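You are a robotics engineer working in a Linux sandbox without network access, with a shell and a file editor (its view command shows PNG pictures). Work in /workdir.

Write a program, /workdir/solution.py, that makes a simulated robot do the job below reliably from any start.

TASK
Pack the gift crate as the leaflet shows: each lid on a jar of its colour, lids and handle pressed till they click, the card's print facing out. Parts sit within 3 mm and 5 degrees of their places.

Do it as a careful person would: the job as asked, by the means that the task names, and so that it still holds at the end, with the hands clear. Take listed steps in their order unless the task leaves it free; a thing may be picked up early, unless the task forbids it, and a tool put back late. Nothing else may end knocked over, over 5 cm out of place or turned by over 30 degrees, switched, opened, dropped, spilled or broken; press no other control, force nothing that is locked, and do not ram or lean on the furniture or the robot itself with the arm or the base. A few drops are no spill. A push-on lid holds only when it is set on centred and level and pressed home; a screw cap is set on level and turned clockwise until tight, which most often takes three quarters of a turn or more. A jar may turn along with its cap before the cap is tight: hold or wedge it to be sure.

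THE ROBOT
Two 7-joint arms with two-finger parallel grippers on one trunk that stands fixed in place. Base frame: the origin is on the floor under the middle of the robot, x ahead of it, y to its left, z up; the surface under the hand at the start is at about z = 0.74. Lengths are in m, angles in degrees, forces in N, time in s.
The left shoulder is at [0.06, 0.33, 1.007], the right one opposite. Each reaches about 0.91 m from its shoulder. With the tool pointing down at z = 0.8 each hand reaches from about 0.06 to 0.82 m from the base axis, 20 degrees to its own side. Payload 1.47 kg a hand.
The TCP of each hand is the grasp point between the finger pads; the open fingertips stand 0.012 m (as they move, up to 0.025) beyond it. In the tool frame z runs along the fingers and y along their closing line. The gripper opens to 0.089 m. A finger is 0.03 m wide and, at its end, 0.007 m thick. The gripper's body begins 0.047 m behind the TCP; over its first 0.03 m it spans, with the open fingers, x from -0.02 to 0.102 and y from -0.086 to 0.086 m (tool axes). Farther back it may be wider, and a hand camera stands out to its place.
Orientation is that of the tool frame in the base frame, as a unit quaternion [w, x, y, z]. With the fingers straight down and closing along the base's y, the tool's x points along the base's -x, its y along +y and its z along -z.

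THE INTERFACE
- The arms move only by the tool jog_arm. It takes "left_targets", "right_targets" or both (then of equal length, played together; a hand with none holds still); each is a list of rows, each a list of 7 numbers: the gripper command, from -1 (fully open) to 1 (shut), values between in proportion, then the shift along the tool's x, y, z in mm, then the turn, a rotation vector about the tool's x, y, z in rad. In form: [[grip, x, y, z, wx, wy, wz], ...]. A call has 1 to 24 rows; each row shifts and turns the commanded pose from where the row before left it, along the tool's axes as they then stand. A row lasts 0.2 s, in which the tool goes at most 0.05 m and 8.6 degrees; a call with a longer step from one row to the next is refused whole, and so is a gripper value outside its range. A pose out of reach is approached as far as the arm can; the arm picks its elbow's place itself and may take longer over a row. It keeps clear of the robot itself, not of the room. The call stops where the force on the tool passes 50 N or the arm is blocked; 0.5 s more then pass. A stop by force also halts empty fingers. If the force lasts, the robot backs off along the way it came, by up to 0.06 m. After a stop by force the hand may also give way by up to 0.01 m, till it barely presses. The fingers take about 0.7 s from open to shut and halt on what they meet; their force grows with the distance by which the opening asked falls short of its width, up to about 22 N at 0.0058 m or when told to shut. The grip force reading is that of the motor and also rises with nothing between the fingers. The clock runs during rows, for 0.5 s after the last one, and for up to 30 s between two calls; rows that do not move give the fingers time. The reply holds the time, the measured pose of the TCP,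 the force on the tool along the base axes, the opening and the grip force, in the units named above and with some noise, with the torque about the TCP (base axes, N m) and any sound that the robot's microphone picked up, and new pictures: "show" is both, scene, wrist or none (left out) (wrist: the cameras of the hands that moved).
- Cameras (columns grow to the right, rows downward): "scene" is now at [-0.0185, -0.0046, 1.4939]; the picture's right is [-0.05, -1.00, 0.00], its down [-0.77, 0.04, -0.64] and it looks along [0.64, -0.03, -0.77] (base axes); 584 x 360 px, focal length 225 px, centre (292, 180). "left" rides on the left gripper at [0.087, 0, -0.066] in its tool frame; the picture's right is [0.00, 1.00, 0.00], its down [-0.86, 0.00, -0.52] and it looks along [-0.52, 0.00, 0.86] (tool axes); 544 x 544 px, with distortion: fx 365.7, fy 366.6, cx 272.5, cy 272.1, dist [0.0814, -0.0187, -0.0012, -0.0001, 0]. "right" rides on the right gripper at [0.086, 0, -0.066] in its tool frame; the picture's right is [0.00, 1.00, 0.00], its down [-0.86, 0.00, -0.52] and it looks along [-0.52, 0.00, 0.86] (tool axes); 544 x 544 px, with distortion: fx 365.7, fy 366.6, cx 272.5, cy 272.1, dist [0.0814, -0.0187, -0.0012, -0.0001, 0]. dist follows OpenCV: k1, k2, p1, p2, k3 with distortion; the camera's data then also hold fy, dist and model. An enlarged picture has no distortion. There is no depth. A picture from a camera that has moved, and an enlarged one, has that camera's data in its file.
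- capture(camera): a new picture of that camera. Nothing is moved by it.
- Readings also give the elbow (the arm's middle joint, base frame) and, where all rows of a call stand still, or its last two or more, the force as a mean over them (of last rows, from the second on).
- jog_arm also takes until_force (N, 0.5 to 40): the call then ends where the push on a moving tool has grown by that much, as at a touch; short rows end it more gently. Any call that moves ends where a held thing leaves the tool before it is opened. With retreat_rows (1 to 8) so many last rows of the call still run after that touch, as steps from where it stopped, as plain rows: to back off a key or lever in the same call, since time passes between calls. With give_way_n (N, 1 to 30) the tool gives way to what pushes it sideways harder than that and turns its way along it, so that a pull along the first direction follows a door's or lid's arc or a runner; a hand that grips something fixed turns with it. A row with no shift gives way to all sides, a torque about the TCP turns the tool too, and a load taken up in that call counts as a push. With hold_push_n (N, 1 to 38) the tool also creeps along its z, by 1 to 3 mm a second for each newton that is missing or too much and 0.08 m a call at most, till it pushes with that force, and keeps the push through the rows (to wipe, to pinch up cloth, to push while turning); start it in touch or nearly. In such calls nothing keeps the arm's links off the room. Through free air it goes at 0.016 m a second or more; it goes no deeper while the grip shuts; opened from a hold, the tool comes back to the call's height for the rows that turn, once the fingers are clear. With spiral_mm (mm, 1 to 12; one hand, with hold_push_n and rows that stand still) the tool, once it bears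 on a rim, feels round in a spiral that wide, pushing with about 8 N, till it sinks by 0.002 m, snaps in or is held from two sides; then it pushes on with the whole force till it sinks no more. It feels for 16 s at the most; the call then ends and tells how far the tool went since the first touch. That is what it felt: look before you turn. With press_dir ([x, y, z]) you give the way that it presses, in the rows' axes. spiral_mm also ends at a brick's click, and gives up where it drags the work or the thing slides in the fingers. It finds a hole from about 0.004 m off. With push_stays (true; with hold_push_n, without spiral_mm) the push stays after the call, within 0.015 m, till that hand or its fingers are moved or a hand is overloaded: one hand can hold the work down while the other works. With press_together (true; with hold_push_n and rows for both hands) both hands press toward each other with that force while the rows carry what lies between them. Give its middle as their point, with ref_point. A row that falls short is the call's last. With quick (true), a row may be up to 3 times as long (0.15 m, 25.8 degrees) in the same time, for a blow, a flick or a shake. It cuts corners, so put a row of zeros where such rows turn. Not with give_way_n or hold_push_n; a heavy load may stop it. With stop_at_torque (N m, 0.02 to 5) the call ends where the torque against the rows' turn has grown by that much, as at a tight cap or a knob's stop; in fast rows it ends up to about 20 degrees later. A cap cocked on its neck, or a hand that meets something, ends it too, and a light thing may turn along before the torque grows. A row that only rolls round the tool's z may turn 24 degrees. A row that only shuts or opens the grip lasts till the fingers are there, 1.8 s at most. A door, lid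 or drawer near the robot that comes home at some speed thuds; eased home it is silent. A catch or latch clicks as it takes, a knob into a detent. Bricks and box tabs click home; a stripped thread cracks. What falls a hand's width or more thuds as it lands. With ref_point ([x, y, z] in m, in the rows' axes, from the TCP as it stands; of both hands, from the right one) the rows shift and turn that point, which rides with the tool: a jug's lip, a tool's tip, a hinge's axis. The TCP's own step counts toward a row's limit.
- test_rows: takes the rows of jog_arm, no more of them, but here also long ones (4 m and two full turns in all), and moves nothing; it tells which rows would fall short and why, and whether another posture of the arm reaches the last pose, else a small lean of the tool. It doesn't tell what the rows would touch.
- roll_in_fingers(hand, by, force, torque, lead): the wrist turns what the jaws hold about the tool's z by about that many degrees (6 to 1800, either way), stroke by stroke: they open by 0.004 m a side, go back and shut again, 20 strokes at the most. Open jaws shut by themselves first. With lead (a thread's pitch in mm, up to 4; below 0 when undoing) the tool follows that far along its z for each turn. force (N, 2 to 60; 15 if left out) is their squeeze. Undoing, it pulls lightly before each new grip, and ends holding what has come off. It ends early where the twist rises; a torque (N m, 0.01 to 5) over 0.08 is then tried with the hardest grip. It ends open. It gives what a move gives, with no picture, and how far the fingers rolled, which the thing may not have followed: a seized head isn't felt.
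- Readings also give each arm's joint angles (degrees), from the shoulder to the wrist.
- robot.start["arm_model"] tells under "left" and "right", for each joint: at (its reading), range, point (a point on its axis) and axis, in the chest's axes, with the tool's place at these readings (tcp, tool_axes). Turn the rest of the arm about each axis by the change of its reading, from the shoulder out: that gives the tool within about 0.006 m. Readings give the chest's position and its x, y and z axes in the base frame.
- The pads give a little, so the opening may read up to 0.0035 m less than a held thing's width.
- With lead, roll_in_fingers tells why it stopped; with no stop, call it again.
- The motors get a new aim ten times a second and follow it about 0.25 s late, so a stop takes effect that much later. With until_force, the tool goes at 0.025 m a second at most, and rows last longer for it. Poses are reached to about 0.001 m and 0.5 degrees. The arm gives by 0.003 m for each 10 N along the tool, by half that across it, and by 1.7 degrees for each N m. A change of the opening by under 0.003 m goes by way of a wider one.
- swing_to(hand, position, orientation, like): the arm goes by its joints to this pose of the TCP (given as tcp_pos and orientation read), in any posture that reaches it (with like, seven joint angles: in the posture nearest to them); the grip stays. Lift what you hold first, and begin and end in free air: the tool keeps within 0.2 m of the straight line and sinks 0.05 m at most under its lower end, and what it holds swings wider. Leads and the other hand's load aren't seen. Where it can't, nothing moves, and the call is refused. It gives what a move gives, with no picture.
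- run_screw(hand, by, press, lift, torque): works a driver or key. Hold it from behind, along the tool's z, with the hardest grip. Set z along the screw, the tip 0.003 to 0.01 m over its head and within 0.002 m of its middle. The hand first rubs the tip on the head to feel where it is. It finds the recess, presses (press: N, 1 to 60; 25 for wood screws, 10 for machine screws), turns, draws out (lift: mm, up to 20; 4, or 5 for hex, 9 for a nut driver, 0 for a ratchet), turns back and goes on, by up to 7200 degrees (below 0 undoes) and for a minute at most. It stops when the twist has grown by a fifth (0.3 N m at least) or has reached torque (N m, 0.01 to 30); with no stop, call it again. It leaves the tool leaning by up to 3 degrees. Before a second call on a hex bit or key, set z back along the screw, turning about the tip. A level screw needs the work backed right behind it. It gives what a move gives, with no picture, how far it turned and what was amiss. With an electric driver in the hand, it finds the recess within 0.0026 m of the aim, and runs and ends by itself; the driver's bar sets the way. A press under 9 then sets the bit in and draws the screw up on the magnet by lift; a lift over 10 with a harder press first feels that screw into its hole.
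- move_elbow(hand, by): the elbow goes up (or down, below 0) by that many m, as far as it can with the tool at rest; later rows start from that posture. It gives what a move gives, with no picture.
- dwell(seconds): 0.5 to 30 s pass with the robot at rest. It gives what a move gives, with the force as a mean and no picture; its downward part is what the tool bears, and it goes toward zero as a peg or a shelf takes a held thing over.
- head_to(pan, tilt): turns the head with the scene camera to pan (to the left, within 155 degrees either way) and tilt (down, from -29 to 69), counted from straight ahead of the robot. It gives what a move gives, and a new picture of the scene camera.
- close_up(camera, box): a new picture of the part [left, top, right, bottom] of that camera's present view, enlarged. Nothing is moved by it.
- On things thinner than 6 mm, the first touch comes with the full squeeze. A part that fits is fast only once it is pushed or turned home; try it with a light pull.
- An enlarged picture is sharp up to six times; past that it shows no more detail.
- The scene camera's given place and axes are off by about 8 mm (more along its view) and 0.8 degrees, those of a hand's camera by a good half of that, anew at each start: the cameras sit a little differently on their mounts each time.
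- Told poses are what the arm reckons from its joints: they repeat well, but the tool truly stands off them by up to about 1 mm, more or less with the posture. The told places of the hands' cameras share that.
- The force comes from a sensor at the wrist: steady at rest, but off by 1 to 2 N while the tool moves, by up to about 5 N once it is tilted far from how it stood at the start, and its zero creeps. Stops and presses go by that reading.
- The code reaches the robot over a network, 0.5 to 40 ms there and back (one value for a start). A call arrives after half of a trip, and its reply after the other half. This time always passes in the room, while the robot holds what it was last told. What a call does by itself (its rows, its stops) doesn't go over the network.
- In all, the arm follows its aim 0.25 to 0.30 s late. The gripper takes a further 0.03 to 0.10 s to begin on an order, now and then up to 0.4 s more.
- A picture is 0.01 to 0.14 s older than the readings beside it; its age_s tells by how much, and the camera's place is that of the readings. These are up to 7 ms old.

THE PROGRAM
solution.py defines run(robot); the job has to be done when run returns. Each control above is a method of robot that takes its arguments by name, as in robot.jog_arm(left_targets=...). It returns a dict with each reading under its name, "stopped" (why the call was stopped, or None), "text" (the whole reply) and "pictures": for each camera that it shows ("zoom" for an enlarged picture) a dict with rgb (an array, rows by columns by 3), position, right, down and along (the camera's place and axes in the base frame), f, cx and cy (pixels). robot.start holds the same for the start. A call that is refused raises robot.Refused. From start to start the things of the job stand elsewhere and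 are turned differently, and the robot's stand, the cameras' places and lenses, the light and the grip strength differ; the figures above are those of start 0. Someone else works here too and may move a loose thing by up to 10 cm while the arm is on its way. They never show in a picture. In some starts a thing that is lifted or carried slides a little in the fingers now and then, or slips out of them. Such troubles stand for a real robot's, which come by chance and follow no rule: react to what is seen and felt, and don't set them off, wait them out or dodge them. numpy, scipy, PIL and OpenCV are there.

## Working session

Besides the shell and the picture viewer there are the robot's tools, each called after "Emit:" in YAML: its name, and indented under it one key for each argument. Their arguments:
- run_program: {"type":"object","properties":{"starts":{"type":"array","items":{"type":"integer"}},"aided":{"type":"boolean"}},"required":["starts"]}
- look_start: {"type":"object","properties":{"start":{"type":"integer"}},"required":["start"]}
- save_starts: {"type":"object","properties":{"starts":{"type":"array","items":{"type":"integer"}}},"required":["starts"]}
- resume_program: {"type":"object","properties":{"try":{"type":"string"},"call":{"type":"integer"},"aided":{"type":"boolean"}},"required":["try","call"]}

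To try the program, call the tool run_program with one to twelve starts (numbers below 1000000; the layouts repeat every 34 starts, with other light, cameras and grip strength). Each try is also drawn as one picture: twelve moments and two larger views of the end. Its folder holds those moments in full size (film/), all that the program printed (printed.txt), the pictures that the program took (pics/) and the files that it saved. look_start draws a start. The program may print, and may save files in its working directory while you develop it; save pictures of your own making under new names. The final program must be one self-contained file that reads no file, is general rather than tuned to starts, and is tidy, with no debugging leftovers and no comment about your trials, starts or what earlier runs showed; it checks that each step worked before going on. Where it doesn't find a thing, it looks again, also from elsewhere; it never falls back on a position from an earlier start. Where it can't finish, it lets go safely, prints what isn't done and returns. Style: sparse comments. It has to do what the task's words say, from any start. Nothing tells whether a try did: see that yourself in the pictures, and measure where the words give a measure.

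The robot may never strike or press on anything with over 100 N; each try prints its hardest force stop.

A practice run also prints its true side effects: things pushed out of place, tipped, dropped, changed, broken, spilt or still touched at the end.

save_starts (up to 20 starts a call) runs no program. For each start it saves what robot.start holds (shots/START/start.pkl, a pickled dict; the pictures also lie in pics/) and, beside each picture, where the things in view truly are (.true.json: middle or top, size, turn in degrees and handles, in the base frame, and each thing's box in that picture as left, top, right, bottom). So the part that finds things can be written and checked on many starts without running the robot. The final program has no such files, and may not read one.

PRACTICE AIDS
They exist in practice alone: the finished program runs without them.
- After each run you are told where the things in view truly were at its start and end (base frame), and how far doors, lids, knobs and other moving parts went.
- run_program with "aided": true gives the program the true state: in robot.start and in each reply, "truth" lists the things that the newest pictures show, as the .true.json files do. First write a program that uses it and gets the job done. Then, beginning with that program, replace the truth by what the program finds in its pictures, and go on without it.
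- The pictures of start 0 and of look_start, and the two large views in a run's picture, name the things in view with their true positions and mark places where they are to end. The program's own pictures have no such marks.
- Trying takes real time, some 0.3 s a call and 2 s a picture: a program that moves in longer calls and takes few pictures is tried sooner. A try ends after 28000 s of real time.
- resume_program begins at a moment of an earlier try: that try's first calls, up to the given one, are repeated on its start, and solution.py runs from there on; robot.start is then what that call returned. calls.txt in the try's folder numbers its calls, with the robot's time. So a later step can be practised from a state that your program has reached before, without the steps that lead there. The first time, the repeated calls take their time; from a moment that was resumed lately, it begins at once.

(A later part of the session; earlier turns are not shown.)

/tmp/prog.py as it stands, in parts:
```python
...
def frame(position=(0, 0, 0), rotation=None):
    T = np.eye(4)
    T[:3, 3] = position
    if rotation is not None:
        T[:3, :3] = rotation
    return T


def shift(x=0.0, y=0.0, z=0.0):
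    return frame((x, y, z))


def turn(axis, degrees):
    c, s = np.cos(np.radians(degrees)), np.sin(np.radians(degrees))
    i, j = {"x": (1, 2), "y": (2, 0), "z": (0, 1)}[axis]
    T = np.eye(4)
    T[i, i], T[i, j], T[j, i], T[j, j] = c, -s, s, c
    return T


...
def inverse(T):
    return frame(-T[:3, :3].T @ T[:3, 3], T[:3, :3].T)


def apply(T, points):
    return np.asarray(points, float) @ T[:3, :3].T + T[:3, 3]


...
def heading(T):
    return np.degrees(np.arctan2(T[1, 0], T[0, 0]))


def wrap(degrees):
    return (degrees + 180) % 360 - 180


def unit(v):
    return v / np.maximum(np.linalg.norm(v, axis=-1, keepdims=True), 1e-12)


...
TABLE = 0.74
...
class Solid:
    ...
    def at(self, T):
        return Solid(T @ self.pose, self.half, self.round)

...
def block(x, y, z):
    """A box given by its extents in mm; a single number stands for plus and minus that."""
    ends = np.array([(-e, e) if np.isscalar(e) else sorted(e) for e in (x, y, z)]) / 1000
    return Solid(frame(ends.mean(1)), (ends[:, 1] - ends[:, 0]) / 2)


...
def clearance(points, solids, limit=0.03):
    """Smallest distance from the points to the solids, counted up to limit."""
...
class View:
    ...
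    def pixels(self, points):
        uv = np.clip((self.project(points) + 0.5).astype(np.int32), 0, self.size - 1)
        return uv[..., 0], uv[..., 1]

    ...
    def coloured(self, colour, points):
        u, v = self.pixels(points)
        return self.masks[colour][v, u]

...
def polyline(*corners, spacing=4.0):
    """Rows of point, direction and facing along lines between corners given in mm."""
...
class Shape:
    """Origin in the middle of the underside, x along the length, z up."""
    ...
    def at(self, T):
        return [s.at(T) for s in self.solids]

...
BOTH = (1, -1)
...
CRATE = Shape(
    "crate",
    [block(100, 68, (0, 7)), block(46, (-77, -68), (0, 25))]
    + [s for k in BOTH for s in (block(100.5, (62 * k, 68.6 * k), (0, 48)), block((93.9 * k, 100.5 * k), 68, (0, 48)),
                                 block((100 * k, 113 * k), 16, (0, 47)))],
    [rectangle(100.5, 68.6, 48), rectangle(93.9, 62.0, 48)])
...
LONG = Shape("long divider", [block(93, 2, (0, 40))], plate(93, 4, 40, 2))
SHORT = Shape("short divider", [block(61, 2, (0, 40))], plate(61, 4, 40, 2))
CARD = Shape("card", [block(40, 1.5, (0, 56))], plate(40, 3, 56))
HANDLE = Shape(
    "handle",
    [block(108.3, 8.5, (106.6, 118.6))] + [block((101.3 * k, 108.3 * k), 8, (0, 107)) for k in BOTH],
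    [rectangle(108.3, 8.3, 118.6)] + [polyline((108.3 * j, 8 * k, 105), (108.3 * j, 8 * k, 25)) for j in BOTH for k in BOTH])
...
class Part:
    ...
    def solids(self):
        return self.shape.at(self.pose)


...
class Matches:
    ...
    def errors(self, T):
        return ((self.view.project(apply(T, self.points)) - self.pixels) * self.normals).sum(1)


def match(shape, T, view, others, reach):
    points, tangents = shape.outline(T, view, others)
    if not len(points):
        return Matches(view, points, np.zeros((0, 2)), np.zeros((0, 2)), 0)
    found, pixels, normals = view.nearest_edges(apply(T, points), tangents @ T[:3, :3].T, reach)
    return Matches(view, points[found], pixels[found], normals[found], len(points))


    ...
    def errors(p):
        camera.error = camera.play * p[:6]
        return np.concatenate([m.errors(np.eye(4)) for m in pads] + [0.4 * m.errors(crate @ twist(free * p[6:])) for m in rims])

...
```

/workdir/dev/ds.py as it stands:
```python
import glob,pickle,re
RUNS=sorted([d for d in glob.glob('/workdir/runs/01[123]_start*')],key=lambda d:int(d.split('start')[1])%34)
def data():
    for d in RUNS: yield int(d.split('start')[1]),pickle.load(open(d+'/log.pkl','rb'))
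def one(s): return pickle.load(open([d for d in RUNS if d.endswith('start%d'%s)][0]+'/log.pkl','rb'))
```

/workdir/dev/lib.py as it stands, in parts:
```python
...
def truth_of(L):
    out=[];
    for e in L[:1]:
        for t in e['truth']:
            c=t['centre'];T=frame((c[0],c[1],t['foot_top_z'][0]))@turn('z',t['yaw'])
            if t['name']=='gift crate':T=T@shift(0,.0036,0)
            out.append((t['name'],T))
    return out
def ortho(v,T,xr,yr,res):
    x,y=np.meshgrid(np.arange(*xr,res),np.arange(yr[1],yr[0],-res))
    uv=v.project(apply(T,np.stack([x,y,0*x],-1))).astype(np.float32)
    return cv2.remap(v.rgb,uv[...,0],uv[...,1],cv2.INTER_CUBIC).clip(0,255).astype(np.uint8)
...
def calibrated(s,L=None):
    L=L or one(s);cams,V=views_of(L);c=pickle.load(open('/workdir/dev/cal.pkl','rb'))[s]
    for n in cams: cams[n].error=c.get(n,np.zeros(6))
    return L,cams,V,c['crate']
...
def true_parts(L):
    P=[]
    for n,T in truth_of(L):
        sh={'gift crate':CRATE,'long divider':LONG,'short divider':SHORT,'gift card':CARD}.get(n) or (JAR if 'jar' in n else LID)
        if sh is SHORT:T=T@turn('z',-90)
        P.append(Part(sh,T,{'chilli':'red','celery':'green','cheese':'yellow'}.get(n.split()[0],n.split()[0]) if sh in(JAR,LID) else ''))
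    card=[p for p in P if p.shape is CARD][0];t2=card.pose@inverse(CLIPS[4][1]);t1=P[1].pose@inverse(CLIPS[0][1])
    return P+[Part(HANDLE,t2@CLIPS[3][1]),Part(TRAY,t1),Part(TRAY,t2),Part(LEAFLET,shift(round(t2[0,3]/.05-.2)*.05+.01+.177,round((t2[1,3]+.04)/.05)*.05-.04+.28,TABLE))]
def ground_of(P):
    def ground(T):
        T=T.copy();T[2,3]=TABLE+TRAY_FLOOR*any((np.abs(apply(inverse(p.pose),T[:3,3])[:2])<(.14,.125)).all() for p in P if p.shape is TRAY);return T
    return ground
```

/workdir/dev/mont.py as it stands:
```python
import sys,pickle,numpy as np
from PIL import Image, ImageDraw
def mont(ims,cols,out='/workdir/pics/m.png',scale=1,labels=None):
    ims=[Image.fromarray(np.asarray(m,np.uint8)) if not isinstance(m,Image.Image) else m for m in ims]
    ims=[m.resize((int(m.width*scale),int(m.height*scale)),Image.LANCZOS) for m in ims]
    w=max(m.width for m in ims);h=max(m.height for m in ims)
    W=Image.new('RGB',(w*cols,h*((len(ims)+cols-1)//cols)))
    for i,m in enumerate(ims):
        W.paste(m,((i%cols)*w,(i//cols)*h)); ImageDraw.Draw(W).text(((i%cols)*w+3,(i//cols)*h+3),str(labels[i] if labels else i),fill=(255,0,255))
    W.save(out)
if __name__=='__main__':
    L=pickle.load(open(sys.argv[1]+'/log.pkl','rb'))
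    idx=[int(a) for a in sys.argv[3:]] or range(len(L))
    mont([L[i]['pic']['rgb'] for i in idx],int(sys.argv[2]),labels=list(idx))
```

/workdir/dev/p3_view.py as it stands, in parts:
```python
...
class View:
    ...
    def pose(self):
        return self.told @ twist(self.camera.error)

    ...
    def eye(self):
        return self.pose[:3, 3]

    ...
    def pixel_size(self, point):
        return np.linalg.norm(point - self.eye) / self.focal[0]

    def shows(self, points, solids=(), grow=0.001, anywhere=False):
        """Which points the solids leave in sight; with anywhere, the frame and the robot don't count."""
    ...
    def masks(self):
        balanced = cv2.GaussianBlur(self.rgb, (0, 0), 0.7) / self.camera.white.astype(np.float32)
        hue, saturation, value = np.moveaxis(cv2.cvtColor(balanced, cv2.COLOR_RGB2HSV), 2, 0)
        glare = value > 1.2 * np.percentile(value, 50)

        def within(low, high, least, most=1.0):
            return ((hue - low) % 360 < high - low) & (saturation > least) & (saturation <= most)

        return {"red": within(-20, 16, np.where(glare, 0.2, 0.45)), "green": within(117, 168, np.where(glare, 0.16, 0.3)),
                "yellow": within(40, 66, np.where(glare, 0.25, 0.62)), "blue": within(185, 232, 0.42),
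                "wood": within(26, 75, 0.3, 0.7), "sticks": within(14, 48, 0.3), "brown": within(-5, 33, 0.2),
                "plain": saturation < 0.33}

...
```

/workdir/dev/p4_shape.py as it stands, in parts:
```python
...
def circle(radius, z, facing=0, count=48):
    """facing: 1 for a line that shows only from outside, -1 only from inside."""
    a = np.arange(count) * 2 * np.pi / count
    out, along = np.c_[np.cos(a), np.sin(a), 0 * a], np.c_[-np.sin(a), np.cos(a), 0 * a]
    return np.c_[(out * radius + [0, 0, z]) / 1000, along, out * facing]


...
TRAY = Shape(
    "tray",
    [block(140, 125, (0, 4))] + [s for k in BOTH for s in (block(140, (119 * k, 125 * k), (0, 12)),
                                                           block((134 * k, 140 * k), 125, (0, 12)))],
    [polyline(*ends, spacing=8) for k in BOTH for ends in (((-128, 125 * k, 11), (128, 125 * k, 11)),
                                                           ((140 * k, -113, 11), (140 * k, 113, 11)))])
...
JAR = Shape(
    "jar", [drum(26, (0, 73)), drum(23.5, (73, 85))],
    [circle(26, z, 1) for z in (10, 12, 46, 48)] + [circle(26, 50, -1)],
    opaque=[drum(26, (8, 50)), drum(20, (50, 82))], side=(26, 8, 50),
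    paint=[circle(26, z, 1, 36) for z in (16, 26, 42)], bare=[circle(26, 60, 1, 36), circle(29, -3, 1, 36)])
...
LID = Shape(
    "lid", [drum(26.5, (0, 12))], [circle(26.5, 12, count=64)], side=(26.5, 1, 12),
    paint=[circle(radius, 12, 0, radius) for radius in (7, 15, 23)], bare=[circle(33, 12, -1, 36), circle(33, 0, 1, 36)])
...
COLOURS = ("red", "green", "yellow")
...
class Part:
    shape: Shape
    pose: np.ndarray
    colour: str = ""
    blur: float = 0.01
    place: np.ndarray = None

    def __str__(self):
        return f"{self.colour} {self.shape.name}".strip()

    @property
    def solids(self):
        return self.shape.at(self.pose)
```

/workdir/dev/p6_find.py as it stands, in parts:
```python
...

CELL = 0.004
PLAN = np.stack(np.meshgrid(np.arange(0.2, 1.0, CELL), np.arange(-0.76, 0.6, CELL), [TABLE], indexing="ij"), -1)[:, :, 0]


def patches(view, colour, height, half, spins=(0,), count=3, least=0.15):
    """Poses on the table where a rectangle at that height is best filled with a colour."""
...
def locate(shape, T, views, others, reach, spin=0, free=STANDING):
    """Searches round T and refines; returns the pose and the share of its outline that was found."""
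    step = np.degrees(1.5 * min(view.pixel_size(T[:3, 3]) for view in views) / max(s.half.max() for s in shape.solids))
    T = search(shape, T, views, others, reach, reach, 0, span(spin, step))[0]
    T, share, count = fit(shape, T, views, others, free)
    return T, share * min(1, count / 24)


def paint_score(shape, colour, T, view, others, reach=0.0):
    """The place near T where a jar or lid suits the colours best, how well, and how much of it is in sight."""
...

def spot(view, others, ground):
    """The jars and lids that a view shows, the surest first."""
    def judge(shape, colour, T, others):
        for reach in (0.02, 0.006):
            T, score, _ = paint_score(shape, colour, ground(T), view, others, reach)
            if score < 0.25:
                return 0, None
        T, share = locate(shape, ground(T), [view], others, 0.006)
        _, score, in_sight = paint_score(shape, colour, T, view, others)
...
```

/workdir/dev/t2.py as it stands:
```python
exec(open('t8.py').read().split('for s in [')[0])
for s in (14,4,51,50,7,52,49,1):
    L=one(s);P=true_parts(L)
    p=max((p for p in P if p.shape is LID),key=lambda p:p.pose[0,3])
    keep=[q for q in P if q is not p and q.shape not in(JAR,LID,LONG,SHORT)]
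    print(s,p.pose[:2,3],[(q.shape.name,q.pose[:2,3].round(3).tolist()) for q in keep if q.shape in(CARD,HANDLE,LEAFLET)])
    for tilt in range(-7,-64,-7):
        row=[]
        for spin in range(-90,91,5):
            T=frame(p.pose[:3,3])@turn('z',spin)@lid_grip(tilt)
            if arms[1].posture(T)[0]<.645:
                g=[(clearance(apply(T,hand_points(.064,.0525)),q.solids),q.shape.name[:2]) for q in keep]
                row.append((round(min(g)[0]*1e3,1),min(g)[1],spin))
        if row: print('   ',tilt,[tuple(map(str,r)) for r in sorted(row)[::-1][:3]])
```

```bash
cd /workdir/dev; sed -i "s/turn('z',spin)@lid_grip(tilt)/turn('z',spin+180)@lid_grip(-tilt)/" t2.py; python t2.py | tr -d "'"
```

```text
14 [ 0.831 -0.435] [(card, [0.787, -0.354]), (handle, [0.663, -0.476]), (leaflet, [0.837, -0.11])]
    -14 [(-0.7, ha, 0), (-2.4, ha, -5), (-4.4, ha, -15)]
    -21 [(0.5, ha, -25), (-1.7, ha, -5), (-2.1, ha, -20)]
    -28 [(-1.6, ha, 10), (-1.6, ha, 0), (-1.8, ha, 5)]
    -35 [(-2.6, tr, -50), (-2.6, tr, -60), (-2.7, tr, -65)]
    -42 [(-2.4, tr, -50), (-2.7, tr, -70), (-2.7, ha, 55)]
    -49 [(-2.1, tr, -35), (-2.4, tr, -50), (-2.7, ha, -30)]
    -56 [(-1.9, tr, -30), (-2.3, tr, -35), (-2.5, tr, -50)]
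    -63 [(-2.3, tr, -25), (-2.4, tr, 50), (-2.5, tr, -30)]
4 [ 0.889 -0.218] [(card, [0.732, -0.204]), (handle, [0.61, -0.328]), (leaflet, [0.787, 0.04])]
    -35 [(-1.5, le, 30), (-6.2, le, 25), (-10.6, le, 20)]
    -42 [(6.6, le, 40), (5.7, le, 35), (2.4, le, 30)]
    -49 [(0.4, ha, 45), (-1.0, ha, 40), (-2.3, ha, 25)]
    -56 [(-2.8, ha, 50), (-3.3, ha, 35), (-3.3, ha, 25)]
    -63 [(-3.3, ha, 40), (-3.3, ha, 25), (-4.1, ha, 35)]
51 [ 0.914 -0.411] [(card, [0.782, -0.354]), (handle, [0.66, -0.478]), (leaflet, [0.837, -0.11])]
    -42 [(12.1, ha, 0), (9.7, ha, 5), (9.5, le, -5)]
    -49 [(1.0, ca, 0), (0.2, ca, -5), (-0.6, ca, -10)]
    -56 [(1.8, ca, -5), (-0.5, ca, -10), (-1.3, ca, -15)]
    -63 [(-0.6, ca, -5), (-0.8, ca, -10), (-1.1, ca, -15)]
50 [ 0.899 -0.29 ] [(card, [0.782, -0.254]), (handle, [0.66, -0.378]), (leaflet, [0.837, -0.01])]
    -35 [(21.2, ha, 20), (16.6, le, 15), (11.6, le, 10)]
    -42 [(6.1, ha, 15), (4.9, ca, 10), (4.9, ca, 5)]
    -49 [(1.4, ca, -5), (1.0, ca, 0), (0.3, ca, 5)]
    -56 [(-1.2, ca, 0), (-1.4, ca, -10), (-1.5, ca, -5)]
    -63 [(-0.7, ca, 0), (-1.0, ca, -10), (-1.2, ca, -5)]
7 [ 0.857 -0.335] [(card, [0.732, -0.304]), (handle, [0.61, -0.428]), (leaflet, [0.787, -0.06])]
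    -21 [(4.5, le, 20), (-0.1, le, 15), (-3.4, le, 10)]
    -28 [(20.5, le, 35), (19.0, le, 40), (17.3, le, 30)]
    -35 [(24.8, le, 50), (23.5, le, 45), (21.7, ha, 40)]
    -42 [(16.4, ha, 55), (10.4, ha, 50), (7.8, ha, 15)]
    -49 [(8.9, ha, 55), (1.5, ha, 50), (0.2, le, 0)]
    -56 [(3.1, ha, 55), (0.9, ca, 5), (0.2, ca, 0)]
    -63 [(1.6, ha, 55), (-1.5, ca, 0), (-1.6, ha, 5)]
52 [ 0.839 -0.412] [(card, [0.782, -0.354]), (handle, [0.66, -0.478]), (leaflet, [0.837, -0.11])]
    -21 [(17.6, tr, -15), (14.9, tr, -20), (12.9, ha, -10)]
    -28 [(10.6, ca, -15), (10.4, ca, -10), (8.2, ha, -30)]
    -35 [(3.8, ca, -25), (3.3, ca, -15), (3.2, ca, -40)]
    -42 [(1.0, ca, -35), (0.7, ca, -20), (0.7, ca, -30)]
    -49 [(0.7, ca, -30), (-1.1, ca, -25), (-1.1, ca, -35)]
    -56 [(-0.6, ca, -20), (-1.1, ca, -25), (-1.3, ca, -30)]
    -63 [(-1.2, ca, -25), (-1.2, ca, -35), (-1.3, ca, -30)]
49 [ 0.831 -0.22 ] [(card, [0.732, -0.204]), (handle, [0.61, -0.328]), (leaflet, [0.787, 0.04])]
    -14 [(-4.3, le, 10)]
    -21 [(2.5, le, 25), (2.0, le, 30), (-0.7, le, 20)]
    -28 [(6.7, le, 50), (6.2, le, 55), (6.1, le, 35)]
    -35 [(11.5, le, 55), (11.4, ca, 65), (11.3, ca, 60)]
    -42 [(8.1, ca, 70), (6.2, ca, 60), (5.7, ha, 65)]
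    -49 [(5.9, ca, 70), (0.6, ha, 60), (0.4, ca, 0)]
    -56 [(5.8, ca, 70), (-0.6, ca, 0), (-1.0, ca, 5)]
    -63 [(6.4, ca, 70), (-0.7, ha, 65), (-0.9, ca, 0)]
1 [ 0.837 -0.452] [(card, [0.782, -0.404]), (handle, [0.66, -0.528]), (leaflet, [0.837, -0.16])]
    -21 [(15.1, ca, -15), (14.6, ca, -5), (14.4, ca, -10)]
    -28 [(8.0, ca, -15), (7.8, ca, -5), (7.5, ca, -10)]
    -35 [(1.0, ca, -25), (0.6, ca, 0), (0.4, ca, -5)]
    -42 [(-0.0, ca, -25), (-0.3, ca, -35), (-0.6, ca, -15)]
    -49 [(-1.2, ca, -20), (-1.4, ca, 5), (-1.4, ca, -5)]
    -56 [(-1.1, ca, -30), (-1.4, ca, -15), (-1.4, ca, -20)]
    -63 [(-1.3, ca, -35), (-1.4, ca, -20), (-1.4, ca, -30)]
```

```bash
cd /workdir/dev; python - <<'E'
s=open('p3_view.py').read()
s=s.replace('''        glare = value > 1.2 * np.percentile(value, 50)
''','''        glare, shade = value > 1.2 * np.median(value), value < 0.6 * np.median(value)
''').replace('''{"red": within(-20, 16, np.where(glare, 0.2, 0.45)), "green": within(117, 168, np.where(glare, 0.16, 0.3)),
                "yellow": within(40, 66, np.where(glare, 0.25, 0.62)), "blue": within(185, 232, 0.42),
                "wood": within(26, 75, 0.3, 0.7), "sticks": within(14, 48, 0.3), "brown": within(-5, 33, 0.2),
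                "plain": saturation < 0.33}''','''{"red": within(-20, np.where(shade, 22, 16), np.where(glare, 0.2, 0.45)),
                "green": within(117, 168, np.where(glare, 0.16, 0.3)),
                "yellow": within(40, 66, np.where(glare, 0.25, 0.62)), "blue": within(185, 232, 0.42),
                "wood": within(26, 75, 0.3, 0.7), "sticks": within(14, 48, 0.3), "brown": within(-5, 33, 0.2),
                "plain": saturation < 0.33}''')
open('p3_view.py','w').write(s)
s=open('p4_shape.py').read()
s=s.replace('''    blur: float = 0.01
''','''    quality: float = 1.0
    blur: float = 0.01
''')
open('p4_shape.py','w').write(s)
s=open('p6_find.py').read()
s=s.replace("np.arange(0.2, 1.0, CELL)","np.arange(0.26, 1.0, CELL)")
s=s[:s.index('def spot')]+'''def judge(shape, colour, T, view, others, ground):
    """The jar or lid that may stand near T; its quality is 0 where the view cannot tell."""
    for reach in (0.02, 0.006):
        T, score, _ = paint_score(shape, colour, ground(T), view, others, reach)
        if score < 0.25:
            return Part(shape, T, colour, 0)
    T, share = locate(shape, ground(T), [view], others, 0.006)
    _, score, in_sight = paint_score(shape, colour, T, view, others)
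    sunk = clearance(apply(T, circle(20, 18 if shape is JAR else 11, 0, 12)[:, :3]), others) < 0
    quality = 0 if sunk or in_sight < 0.25 else score * share * min(1, 0.6 + in_sight)
    return Part(shape, frame(T[:3, 3]), colour, quality, view.pixel_size(T[:3, 3]) / max(in_sight, 0.1))


def gap(a, b):
    return np.linalg.norm((a.pose - b.pose)[:2, 3])


def spot(view, others, ground):
    """The jars and lids that a view shows whole, the surest first."""
    guesses = []
    for colour in COLOURS:
        for T in patches(view, colour, 0.012, (0.02, 0.02), count=14, least=0.1):
            toward = unit((view.eye - T[:3, 3]) * [1, 1, 0])
            slope = np.linalg.norm((view.eye - T[:3, 3])[:2]) / (view.eye[2] - TABLE)
            guesses += [(LID, colour, T), (JAR, colour, frame(toward * (0.017 * slope - 0.02)) @ T)]
    found = []
    for part, guess in sorted(((judge(*g, view, others, ground), g) for g in guesses), key=lambda j: -j[0].quality):
        if part.quality > 0 and all(gap(part, p) > 0.045 for p in found):
            nearby = [s for p in found for s in p.solids if gap(part, p) < 0.2]
            part = judge(*guess, view, others + nearby, ground) if nearby else part
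            if part.quality > LIKELY[part.shape]:
                found.append(part)
    room = np.vstack([circle(22, z, 0, 12) for z in (10, 75)])[:, :3]
    return [p for p in found if view.shows(apply(p.pose, room)).mean() > 0.85]
'''
s=s.replace("CELL = 0.004\n","CELL = 0.004\nLIKELY = {JAR: 0.3, LID: 0.55}\n")
open('p6_find.py','w').write(s)
E
cat > t6.py <<'E'
from lib import *
for s in [int(a) for a in sys.argv[1:]] or [int(d.split('start')[1]) for d in RUNS]:
    L,cams,V,C=calibrated(s);P=true_parts(L);t=time.time();R=[p for p in P if p.shape in(JAR,LID)];others=[x for p in P if p not in R and p.shape is not TRAY for x in p.solids]
    ex=[];seen={p:[] for p in R}
    for i in (1,2,3,4,9,10,15,16):
        for f in spot(V[i],others,ground_of(P)):
            p=min(R,key=lambda p:gap(p,f))
            if gap(p,f)<.025 and p.shape is f.shape and p.colour==f.colour:seen[p].append((i,f.quality))
            else: ex.append((i,f))
    un=[c for c in COLOURS if sum(p.shape is LID and p.colour==c for p in R)<2][0]
    cand=[e for e in ex if e[1].shape is LID and e[1].colour==un];b=max(cand,key=lambda e:e[1].quality)[1] if cand else None
    odd=[e for e in ex if not(e in cand and gap(e[1],b)<.03)]
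    print(s,'unl',len(ex)-len(odd),'FP',[(i,str(f),f.pose[:2,3].round(2).tolist(),round(float(f.quality),2)) for i,f in odd],'noscene',[str(p) for p in R if not any(i<5 for i,q in seen[p])],'none',[(str(p),p.pose[:2,3].round(2).tolist()) for p in R if not seen[p]],'weak',[(str(p),round(float(max(q for i,q in seen[p])),2)) for p in R if seen[p] and max(q for i,q in seen[p])<.6],flush=True)
E
(python t6.py 0 1 2 3 4 5 6 7 8 9 > /tmp/a.txt &  python t6.py 44 45 46 47 14 49 50 51 52 53 > /tmp/b.txt; wait); cat /tmp/a.txt /tmp/b.txt | tr -d "'"
```

```text
0 unl 3 FP [] noscene [red jar] none [] weak []
1 unl 3 FP [] noscene [] none [] weak []
2 unl 4 FP [] noscene [] none [] weak []
3 unl 3 FP [] noscene [] none [] weak []
4 unl 3 FP [] noscene [] none [] weak []
5 unl 3 FP [] noscene [] none [] weak []
6 unl 3 FP [(2, yellow lid, [0.59, 0.3], 0.57), (9, yellow jar, [0.64, -0.12], 0.36)] noscene [] none [] weak []
7 unl 4 FP [] noscene [] none [] weak [(yellow jar, 0.36)]
8 unl 2 FP [] noscene [] none [] weak []
9 unl 4 FP [] noscene [] none [] weak []
44 unl 3 FP [] noscene [] none [] weak []
45 unl 2 FP [] noscene [] none [] weak []
46 unl 1 FP [] noscene [green lid] none [(green lid, [0.68, -0.55])] weak []
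47 unl 2 FP [] noscene [] none [] weak [(red jar, 0.46)]
14 unl 4 FP [(2, yellow lid, [0.58, 0.21], 0.61)] noscene [] none [] weak []
49 unl 3 FP [] noscene [] none [] weak []
50 unl 3 FP [] noscene [] none [] weak []
51 unl 3 FP [] noscene [] none [] weak []
52 unl 2 FP [] noscene [] none [] weak []
53 unl 2 FP [] noscene [] none [] weak []
```

```bash
cd /workdir/dev; cat > t2.py <<'E'
from lib import *
HOLDER=Shape("card holder",[block(46,(-77,-73.3),(0,25))],[polyline((-44,v,25),(44,v,25),spacing=3) for v in(-77,-73.3)])
for s,L in data():
    L,cams,V,C=calibrated(s,L);tr=truth_of(L)[0][1]
    if abs(wrap(heading(inverse(tr)@C)))>90:C=C@turn('z',180)
    out=[]
    for grp in((5,6,7,8),(11,12,13,14),(0,)):
        r=[]
        for spin in(0,180):
            T=C@turn('z',spin);walls=[x.at(T) for x in CRATE.solids[2:]]
            pts=apply(T,np.vstack([polyline((-40,-75.2,25),(40,-75.2,25)),polyline((-40,-77,16),(40,-77,16))])[:,:3])
            br=np.concatenate([V[i].coloured('brown',pts[V[i].shows(pts,CRATE.at(T),-.0006)]) for i in grp])
            ms=[match(HOLDER,T,V[i],walls,1.5) for i in grp]
            n=sum(m.sought for m in ms);g=sum((np.abs(m.errors(T))<1).sum() for m in ms)
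            r.append(f'{br.mean() if len(br) else -1:.2f}/{len(br):3d} e{g/max(n,1):.2f}/{n:3d}')
        out.append(' v '.join(r))
    print(s,' | '.join(out))
E
python t2.py
```

```text
Traceback (most recent call last):
  File "/workdir/dev/t2.py", line 5, in <module>
    if abs(wrap(heading(inverse(tr)@C)))>90:C=C@turn('z',180)
       ^^^^^^^^^^^^^^^^^^^^^^^^^^^^^^^^^^^^
ValueError: The truth value of an array with more than one element is ambiguous. Use a.any() or a.all()
```

```bash
cd /workdir/dev; cat t1.py | head -20; sed -i "s/L,cams,V,C=calibrated(s,L);tr=/L,cams,V,C=calibrated(s,L);C=C['right'] if isinstance(C,dict) else C[0];tr=/" t2.py; python t2.py
```

```text
from lib import *
out={}
for s,L in data():
    cams,V=views_of(L);tr=truth_of(L);C=tr[0][1];t=time.time();line=f'{s:2d}'
    Cs=[]
    for n,vs in(('right',V[5:9]),('left',V[11:15])):
        C2=calibrate(cams[n],vs,C@shift(.012,-.016)@turn('z',2))
        d=inverse(C)@C2;Cs.append(C2)
        per=np.array([(inverse(C2)@fit(CRATE,C2,[v])[0])[:2,3] for v in vs])*1e3
        line+=f' | {np.round(d[:2,3]*1e3,1)} {heading(d):.1f} e{np.round(cams[n].error[:3]*1e3,0)} spread {np.abs(per).max():.1f}'
    T,sc=search(CRATE,Cs[0],V[1:5],(),.03,.03,0,span(3,1))
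    adjust(cams['scene'],[],[sighting(CRATE,T,v) for v in V[1:5]],Cs[0],np.zeros(6))
    print(line,np.round(cams['scene'].error[:3]*1e3),np.round(np.degrees(cams['scene'].error[3:]),1),f'{time.time()-t:.1f}s',flush=True)
    out[s]=dict(left=cams['left'].error,right=cams['right'].error,scene=cams['scene'].error,crate=Cs)
pickle.dump(out,open('cal.pkl','wb'))
0 1.00/ 60 e0.99/116 v 0.00/ 60 e0.44/116 | 0.91/ 80 e0.39/116 v 0.00/ 80 e0.17/116 | 0.75/ 40 e0.71/ 58 v -1.00/  0 e0.00/  0
1 0.58/ 60 e0.46/ 87 v 0.00/ 60 e0.78/ 87 | 0.69/120 e0.72/170 v 0.00/ 20 e0.21/ 58 | 0.35/ 40 e0.66/ 58 v -1.00/  0 e0.00/  0
2 0.68/ 60 e0.64/ 87 v 0.00/ 60 e0.66/ 87 | 0.11/ 80 e0.41/116 v 0.00/ 40 e0.17/116 | 0.00/ 40 e0.60/ 58 v -1.00/  0 e0.00/  0
3 1.00/ 60 e0.91/116 v 0.00/ 60 e0.53/ 87 | 0.71/ 80 e0.84/116 v 0.00/ 80 e0.15/116 | 0.75/ 40 e0.64/ 58 v -1.00/  0 e0.00/  0
4 0.96/ 80 e0.77/116 v 0.00/ 60 e0.21/116 | 0.56/ 80 e0.50/116 v 0.00/ 80 e0.30/116 | 0.57/ 40 e0.71/ 58 v -1.00/  0 e0.00/  0
5 0.00/ 80 e0.98/116 v 0.00/ 60 e0.13/ 87 | 0.00/ 80 e0.59/116 v 0.00/ 80 e0.17/116 | 0.00/ 40 e0.50/ 58 v 0.10/ 20 e0.00/ 29
6 0.97/ 60 e0.59/116 v 0.00/ 60 e0.54/116 | 0.41/ 80 e0.36/116 v 0.00/ 80 e0.44/116 | 0.72/ 40 e0.72/ 58 v -1.00/  0 e0.00/  0
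7 0.57/ 80 e0.96/116 v 0.00/ 60 e0.55/ 87 | 0.57/ 60 e0.86/116 v 0.00/ 60 e0.25/ 87 | 0.47/ 40 e0.88/ 58 v -1.00/  0 e0.00/  0
8 0.75/ 80 e0.42/116 v 0.00/ 80 e0.44/116 | 0.56/ 80 e0.54/116 v 0.00/ 80 e0.57/116 | 0.28/ 40 e0.59/ 58 v -1.00/  0 e0.00/  0
9 0.95/ 60 e0.85/116 v 0.00/ 80 e0.22/116 | 1.00/ 80 e0.06/116 v 0.00/ 80 e0.22/116 | 0.00/ 20 e1.00/ 29 v 0.00/ 40 e1.00/ 58
44 1.00/ 60 e0.94/116 v 0.00/ 60 e0.20/116 | 0.80/100 e0.24/116 v 0.00/ 60 e0.39/ 87 | 0.45/ 40 e0.88/ 58 v 0.00/ 20 e1.00/ 29
45 1.00/ 60 e0.70/116 v 0.00/ 60 e0.14/116 | 0.54/ 80 e0.66/116 v 0.00/ 80 e0.16/116 | 0.80/ 40 e0.66/ 58 v -1.00/  0 e0.00/  0
46 0.00/ 60 e0.75/116 v 0.00/ 60 e0.27/116 | 0.00/ 80 e0.00/ 58 v 0.00/ 80 e0.23/ 87 | 0.00/ 20 e0.62/ 29 v 0.00/ 40 e0.00/ 58
47 1.00/ 60 e0.85/116 v 0.00/ 60 e0.27/116 | 0.88/ 80 e0.66/116 v 0.00/ 80 e0.10/116 | 0.97/ 40 e0.64/ 58 v -1.00/  0 e0.00/  0
14 0.90/ 60 e1.00/ 58 v 0.00/ 80 e0.32/116 | 1.00/ 48 e0.42/ 69 v 0.00/ 40 e0.09/ 58 | 0.75/ 20 e1.00/ 29 v 0.00/ 40 e0.05/ 58
49 0.85/ 80 e0.87/116 v 0.00/ 80 e0.09/116 | 0.45/ 80 e0.29/116 v 0.00/ 60 e0.24/116 | 0.72/ 40 e0.71/ 58 v -1.00/  0 e0.00/  0
50 0.78/ 80 e0.59/116 v 0.00/ 80 e0.25/116 | 0.85/ 60 e0.26/116 v 0.00/ 60 e0.16/116 | 0.50/ 40 e0.31/ 58 v -1.00/  0 e0.00/  0
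51 0.00/ 80 e0.98/116 v 0.00/ 60 e0.03/116 | 0.00/ 60 e0.74/116 v 0.00/ 80 e0.39/116 | 0.00/ 20 e1.00/ 58 v 0.00/ 20 e0.33/ 58
52 0.39/ 80 e0.90/116 v 0.00/ 60 e0.44/116 | 0.07/100 e0.68/116 v 0.00/ 20 e0.48/ 58 | 0.00/ 40 e0.67/ 58 v -1.00/  0 e0.00/  0
53 0.50/ 60 e0.51/ 87 v 0.00/ 60 e0.61/ 87 | 0.16/ 80 e0.89/116 v 0.00/ 40 e0.08/116 | 0.20/ 40 e0.71/ 58 v -1.00/  0 e0.00/  0
```

```bash
cd /workdir/dev; cat > t2.py <<'E'
from lib import *
def redness(view,T,line):
    pts=apply(T,line[:,:3]);pts=pts[view.shows(pts,CRATE.at(T),-.0006)]
    u,v=view.pixels(pts);r,g,b=(view.rgb[v,u]+4).T
    return np.log(r/g)
for s,L in data():
    L,cams,V,C=calibrated(s,L);C=C[0];tr=truth_of(L)[0][1]
    if abs(wrap(heading(inverse(tr)@C)))>90:C=C@turn('z',180)
    out=[]
    for grp in((5,6,7,8),(11,12,13,14),(0,)):
        r=[]
        for spin in(0,180):
            T=C@turn('z',spin);d=[]
            for i in grp:
                a=redness(V[i],T,polyline((-40,-77,15),(40,-77,15)));b=redness(V[i],T,np.vstack([polyline((k*55,-68.6,15),(k*90,-68.6,15)) for k in BOTH]))
                if min(len(a),len(b))>5:d.append(np.median(a)-np.median(b))
            r.append(str(np.round(np.array(d,float),2)))
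        out.append(' v '.join(r))
    print(s,' | '.join(out))
E
python t2.py
```

```text
0 [0.09] v [-0.23] | [0.2  0.14] v [-0.12] | [0.16] v []
1 [0.03] v [-0.26] | [0.06 0.12 0.09] v [] | [0.14] v []
2 [-0.11] v [-0.23] | [-0.   -0.04] v [] | [0.18] v []
3 [0.07] v [-0.23] | [0.1  0.16] v [-0.18 -0.17] | [0.24] v []
4 [0.08 0.03] v [-0.19] | [-0.04  0.01] v [-0.23] | [0.08] v []
5 [-0.19 -0.01] v [-0.22] | [-0.15 -0.04] v [-0.21 -0.15] | [-0.21] v []
6 [0.06] v [-0.23] | [0.03 0.  ] v [-0.22 -0.2 ] | [0.17] v []
7 [-0.   0.1] v [-0.18] | [-0.03] v [-0.14] | [0.19] v []
8 [0.01 0.04] v [-0.21] | [-0.03 -0.07] v [-0.22 -0.17] | [0.07] v []
9 [-0.07] v [-0.38 -0.16] | [0.06 0.12] v [-0.07] | [] v []
44 [-0.06] v [-0.06] | [0.12] v [-0.07] | [-0.03] v []
45 [0.02] v [-0.21] | [0.03 0.08] v [-0.16 -0.18] | [0.15] v []
46 [-0.04] v [-0.15] | [-0.02] v [-0.14] | [] v [-0.11]
47 [0.1] v [-0.23] | [0.15 0.13] v [-0.16 -0.11] | [0.21] v []
14 [-0.01] v [-0.09] | [] v [] | [] v [-0.13]
49 [0.09 0.04] v [-0.18 -0.19] | [0.] v [-0.23] | [0.24] v []
50 [0.03] v [-0.19] | [-0.] v [-0.24] | [-0.11] v []
51 [-0.02 -0.01] v [-0.21] | [-0.] v [-0.11 -0.19] | [] v []
52 [-0.1] v [-0.15] | [0.01 0.04] v [] | [-0.01] v []
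53 [-0.07] v [-0.22] | [-0.07 -0.03] v [] | [0.06] v []
```

```bash
cd /workdir/dev; cat > t2.py <<'E'
from lib import *
ims=[]
for s in (2,5,46,51,52,44):
    L,cams,V,C=calibrated(s);C=C[0];tr=truth_of(L)[0][1]
    if abs(wrap(heading(inverse(tr)@C)))>90:C=C@turn('z',180)
    for i in (5,6,8,11,14):
        ims.append(ortho(V[i],C@shift(z=.025),(-.125,.125),(-.11,.11),.0008))
mont(ims,5)
E
python t2.py
```

```text
(no output)
```

View /workdir/pics/m.png

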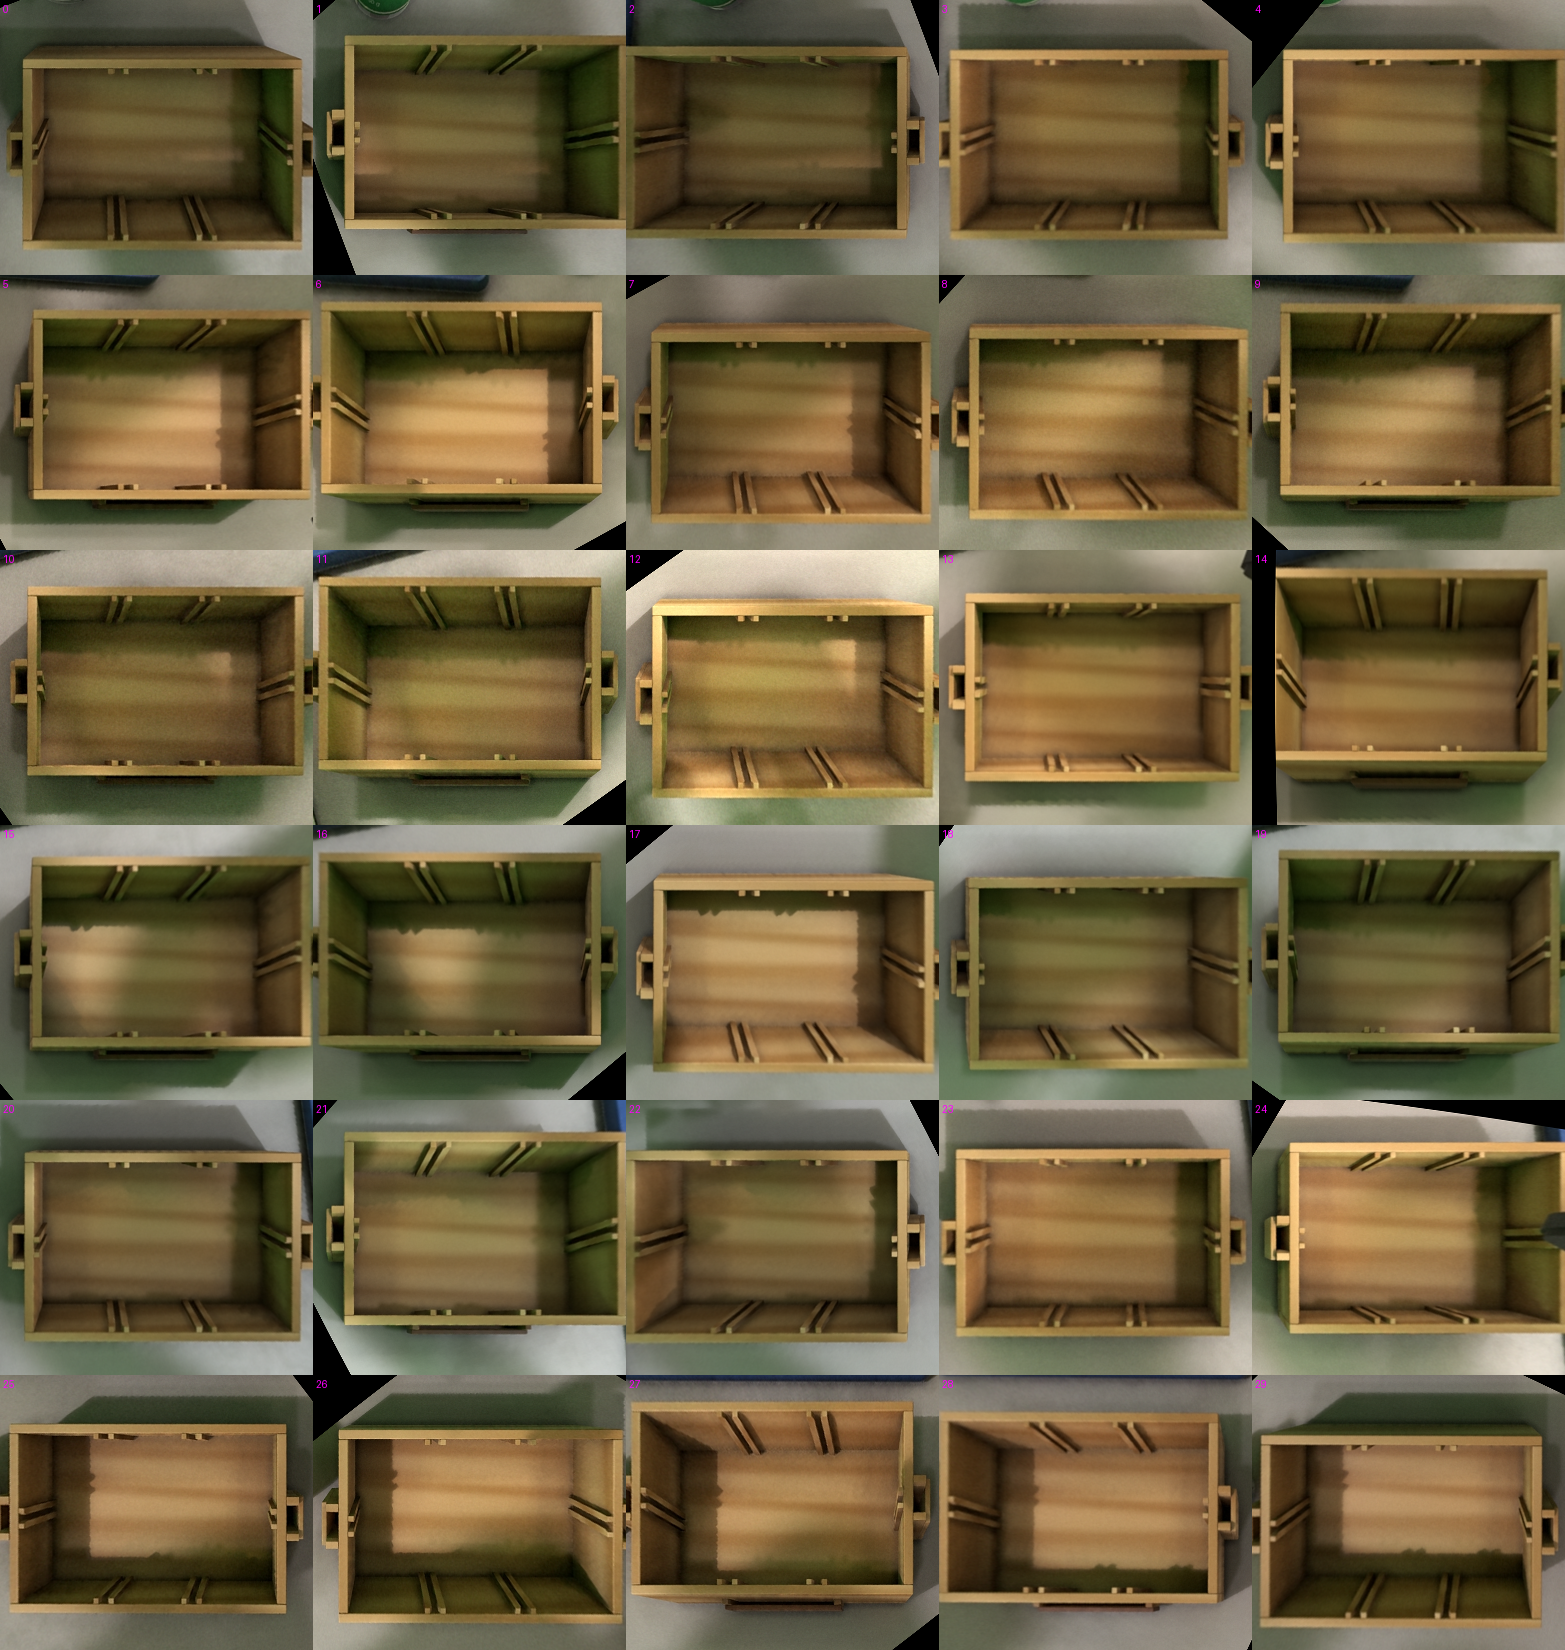

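```bash
cd /workdir/dev; cat >> p6_find.py <<'E'


def holder_darkness(crate, views):
    """How much darker the card holder's spot is than the same line beside it; neutral where it is hidden."""
    def brightness(view, *ends):
        points = apply(crate, np.vstack([polyline((a, -75, 24), (b, -75, 24), spacing=2) for a, b in ends])[:, :3])
        u, v = view.pixels(points[view.shows(points, CRATE.at(crate)[2:])])
        return np.log(np.median(view.rgb[v, u, 1]) + 4) if len(u) > 7 else np.nan

    contrasts = [brightness(view, (54, 70), (-70, -54)) - brightness(view, (-40, 40)) for view in views]
    return np.nanmean([0.2] + contrasts)
E
cat > t2.py <<'E'
from lib import *
for s,L in data():
    L,cams,V,C=calibrated(s,L);C=C[0];tr=truth_of(L)[0][1]
    if abs(wrap(heading(inverse(tr)@C)))>90:C=C@turn('z',180)
    P=true_parts(L);card=[p for p in P if p.shape is CARD][0]
    pts=apply(card.pose,np.vstack([polyline((-30,-1.5,z),(30,-1.5,z)) for z in(20,30,40,48)])[:,:3]);u,v=V[3].pixels(pts)
    br=[]
    for p in P:
        if p.shape in(LONG,SHORT,HANDLE):
            h=p.shape.solids[0].half*1e3;z=118 if p.shape is HANDLE else 34
            q=apply(p.pose,polyline((-h[0]+5,0,z),(h[0]-5,0,z))[:,:3]);br.append(V[0].coloured('brown',q).mean())
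    print(s,[[round(float(holder_darkness(C@turn('z',k),[V[i] for i in g])),2) for k in(0,180)] for g in((5,6,7,8),(11,12,13,14),(0,))],'card',heading(card.pose).round(),V[0].coloured('brown',pts).mean().round(2),np.round(br,2))
E
python t2.py
```

```text
0 [[0.24, 0.15], [0.18, 0.14], [0.15, 0.2]] card -91.0 0.0 [0.91 1.   1.   0.98]
1 [[0.32, 0.23], [0.37, 0.22], [0.3, 0.2]] card -90.0 0.0 [0.93 1.   1.   1.  ]
2 [[0.55, 0.06], [0.38, 0.05], [0.29, 0.2]] card -90.0 0.0 [0.95 1.   1.   1.  ]
3 [[0.26, 0.08], [0.07, 0.08], [0.11, 0.2]] card -90.0 0.0 [0.93 1.   1.   0.92]
4 [[0.26, 0.05], [0.25, 0.06], [0.21, 0.2]] card -90.0 0.0 [0.95 0.93 1.   1.  ]
5 [[0.32, 0.01], [0.41, 0.11], [0.43, 0.16]] card -90.0 0.0 [0.93 0.86 1.   1.  ]
6 [[0.24, 0.05], [0.06, 0.06], [0.17, 0.2]] card -90.0 0.0 [0.98 1.   1.   1.  ]
7 [[0.39, 0.14], [0.33, 0.13], [0.16, 0.2]] card -90.0 0.0 [0.95 0.93 1.   0.98]
8 [[0.38, 0.02], [0.38, 0.05], [0.39, 0.2]] card -90.0 0.0 [0.93 0.86 1.   1.  ]
9 [[0.27, 0.1], [0.37, 0.09], [0.32, 0.13]] card -90.0 0.0 [0.98 0.5  0.96 0.06]
44 [[0.48, 0.08], [0.88, 0.11], [0.5, 0.2]] card -90.0 0.03 [0.95 1.   1.   1.  ]
45 [[0.23, 0.09], [0.08, 0.1], [0.15, 0.2]] card -90.0 0.0 [0.95 0.96 1.   0.92]
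46 [[0.37, 0.15], [0.09, 0.11], [0.15, 0.12]] card -90.0 0.0 [0.93 1.   1.   1.  ]
47 [[0.25, 0.07], [0.15, 0.08], [0.16, 0.2]] card -90.0 0.0 [0.95 1.   1.   1.  ]
14 [[0.3, 0.11], [0.49, 0.13], [0.2, 0.13]] card -91.0 0.0 [0.95 1.   1.   1.  ]
49 [[0.32, 0.06], [0.28, 0.08], [0.18, 0.2]] card -90.0 0.0 [0.95 0.68 1.   1.  ]
50 [[0.26, 0.14], [0.23, 0.15], [0.38, 0.2]] card -90.0 0.0 [0.84 0.86 0.93 0.04]
51 [[0.37, 0.07], [0.39, 0.13], [0.55, 0.15]] card -90.0 0.0 [0.95 1.   1.   0.94]
52 [[0.47, 0.08], [0.37, 0.12], [0.37, 0.2]] card -90.0 0.0 [0.93 1.   1.   1.  ]
53 [[0.42, 0.1], [0.3, 0.14], [0.4, 0.2]] card -88.0 0.0 [1.   0.82 1.   0.02]
```

```bash
cd /workdir/dev; python - <<'E'
s=open('p6_find.py').read()
s=s[:s.index('def holder_darkness')]+'''def holder_contrast(crate, views):
    """How the card holder's spot stands out from the same line beside it; middling where it is hidden."""
    def colour(view, y, z, *ends):
        points = apply(crate, np.vstack([polyline((a, y, z), (b, y, z), spacing=2) for a, b in ends])[:, :3])
        u, v = view.pixels(points[view.shows(points, CRATE.at(crate)[2:], 0)])
        return np.log(np.median(view.rgb[v, u], axis=0) + 4) if len(u) > 7 else np.full(3, np.nan)

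    contrasts = [np.linalg.norm(colour(view, *line, (54, 70), (-70, -54)) - colour(view, *line, (-40, 40)))
                 for view in views for line in ((-71, 25), (-75, 25), (-77, 20))]
    return np.nanmean([0.35] + contrasts)
'''
open('p6_find.py','w').write(s)
E
sed -i "s/holder_darkness/holder_contrast/; s/,'card'.*$/)/" t2.py; python t2.py
```

```text
0 [[1.31, 0.22], [0.61, 0.22], [0.25, 0.35]]
1 [[0.74, 0.46], [0.87, 0.41], [0.59, 0.35]]
2 [[1.27, 0.11], [1.06, 0.1], [0.53, 0.35]]
3 [[0.73, 0.1], [0.76, 0.09], [0.34, 0.35]]
4 [[1.23, 0.1], [1.01, 0.09], [0.41, 0.35]]
5 [[1.37, 0.18], [1.45, 0.18], [1.0, 0.25]]
6 [[0.96, 0.1], [0.73, 0.11], [0.28, 0.35]]
7 [[0.79, 0.19], [0.64, 0.19], [0.56, 0.35]]
8 [[1.32, 0.19], [1.12, 0.11], [0.84, 0.35]]
9 [[0.8, 0.09], [0.74, 0.07], [0.54, 0.15]]
44 [[1.48, 0.11], [1.07, 0.1], [1.62, 0.27]]
45 [[0.6, 0.08], [0.76, 0.12], [0.28, 0.35]]
46 [[1.45, 0.25], [1.13, 0.15], [0.68, 0.15]]
47 [[0.99, 0.11], [0.63, 0.1], [0.29, 0.35]]
14 [[0.85, 0.14], [0.91, 0.18], [0.45, 0.18]]
49 [[1.33, 0.07], [0.98, 0.08], [0.39, 0.35]]
50 [[1.01, 0.23], [0.88, 0.24], [0.68, 0.35]]
51 [[1.13, 0.07], [1.01, 0.18], [1.07, 0.23]]
52 [[1.21, 0.09], [0.87, 0.11], [0.78, 0.35]]
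53 [[0.96, 0.15], [0.84, 0.21], [0.77, 0.35]]
```

```bash
cd /workdir/dev; cat > t2.py <<'E'
from lib import *
for s,L in data():
    L,cams,V,C=calibrated(s,L);P=true_parts(L);out=[]
    for i,ys in((10,(-.6,-.45)),(16,(.25,.4))):
        xs=np.arange(.9,1.15,.002);pts=np.stack(np.meshgrid(xs,np.linspace(*ys,20),[TABLE],indexing='ij'),-1)[:,:,0]
        u,v=V[i].pixels(pts);ok=V[i].shows(pts);g=np.where(ok,V[i].rgb[v,u,1],255);m=np.median(g,1);d=m-cv2.medianBlur(m.astype(np.uint8)[:,None],15)[:,0]
        out.append((round(xs[d.argmin()],3),int(d.min())))
    print(s,P[-1].pose[0,3].round(3),[tuple(map(float,o)) for o in out],end=' | ')
E
python t2.py; ls ../runs/013_start44 ../runs/013_start44/pics | head -30; df -h /workdir | tail -1; du -sh /workdir/runs
```

```text
0 0.787 [(0.996, -102.0), (0.992, -86.0)] | 1 0.837 [(1.036, -8.0), (1.044, -49.0)] | 2 0.837 [(1.032, -10.0), (1.02, -6.0)] | 3 0.787 [(0.996, -98.0), (0.992, -93.0)] | 4 0.787 [(0.994, -96.0), (1.054, -57.0)] | 5 0.837 [(1.046, -84.0), (1.044, -47.0)] | 6 0.787 [(0.992, -87.0), (0.994, -73.0)] | 7 0.787 [(0.996, -107.0), (0.998, -71.0)] | 8 0.787 [(0.994, -80.0), (0.994, -78.0)] | 9 0.787 [(0.996, -78.0), (0.998, -70.0)] | 44 0.787 [(0.998, -98.0), (0.944, -10.0)] | 45 0.787 [(0.994, -100.0), (0.996, -85.0)] | 46 0.837 [(1.038, -11.0), (1.044, -68.0)] | 47 0.787 [(0.994, -102.0), (0.994, -70.0)] | 14 0.837 [(1.038, -6.0), (1.038, -65.0)] | 49 0.787 [(0.996, -99.0), (0.984, -8.0)] | 50 0.837 [(1.042, -32.0), (1.034, -6.0)] | 51 0.837 [(1.044, -95.0), (1.044, -50.0)] | 52 0.837 [(1.044, -97.0), (1.044, -67.0)] | 53 0.837 [(1.028, -11.0), (1.026, -8.0)] | ../runs/013_start44:
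calls.txt
film
film.png
log.pkl
pics
printed.txt
solution.py

../runs/013_start44/pics:
000_left.json
000_left.png
000_right.json
000_right.png
000_scene.json
000_scene.png
004_scene.json
004_scene.png
005_zoom.json
005_zoom.png
006_zoom.json
006_zoom.png
007_zoom.json
007_zoom.png
008_zoom.json
008_zoom.png
009_zoom.json
009_zoom.png
011_right.json
011_right.png
/dev/vda        252G  2.1G   80G   3% /
655M	/workdir/runs
```

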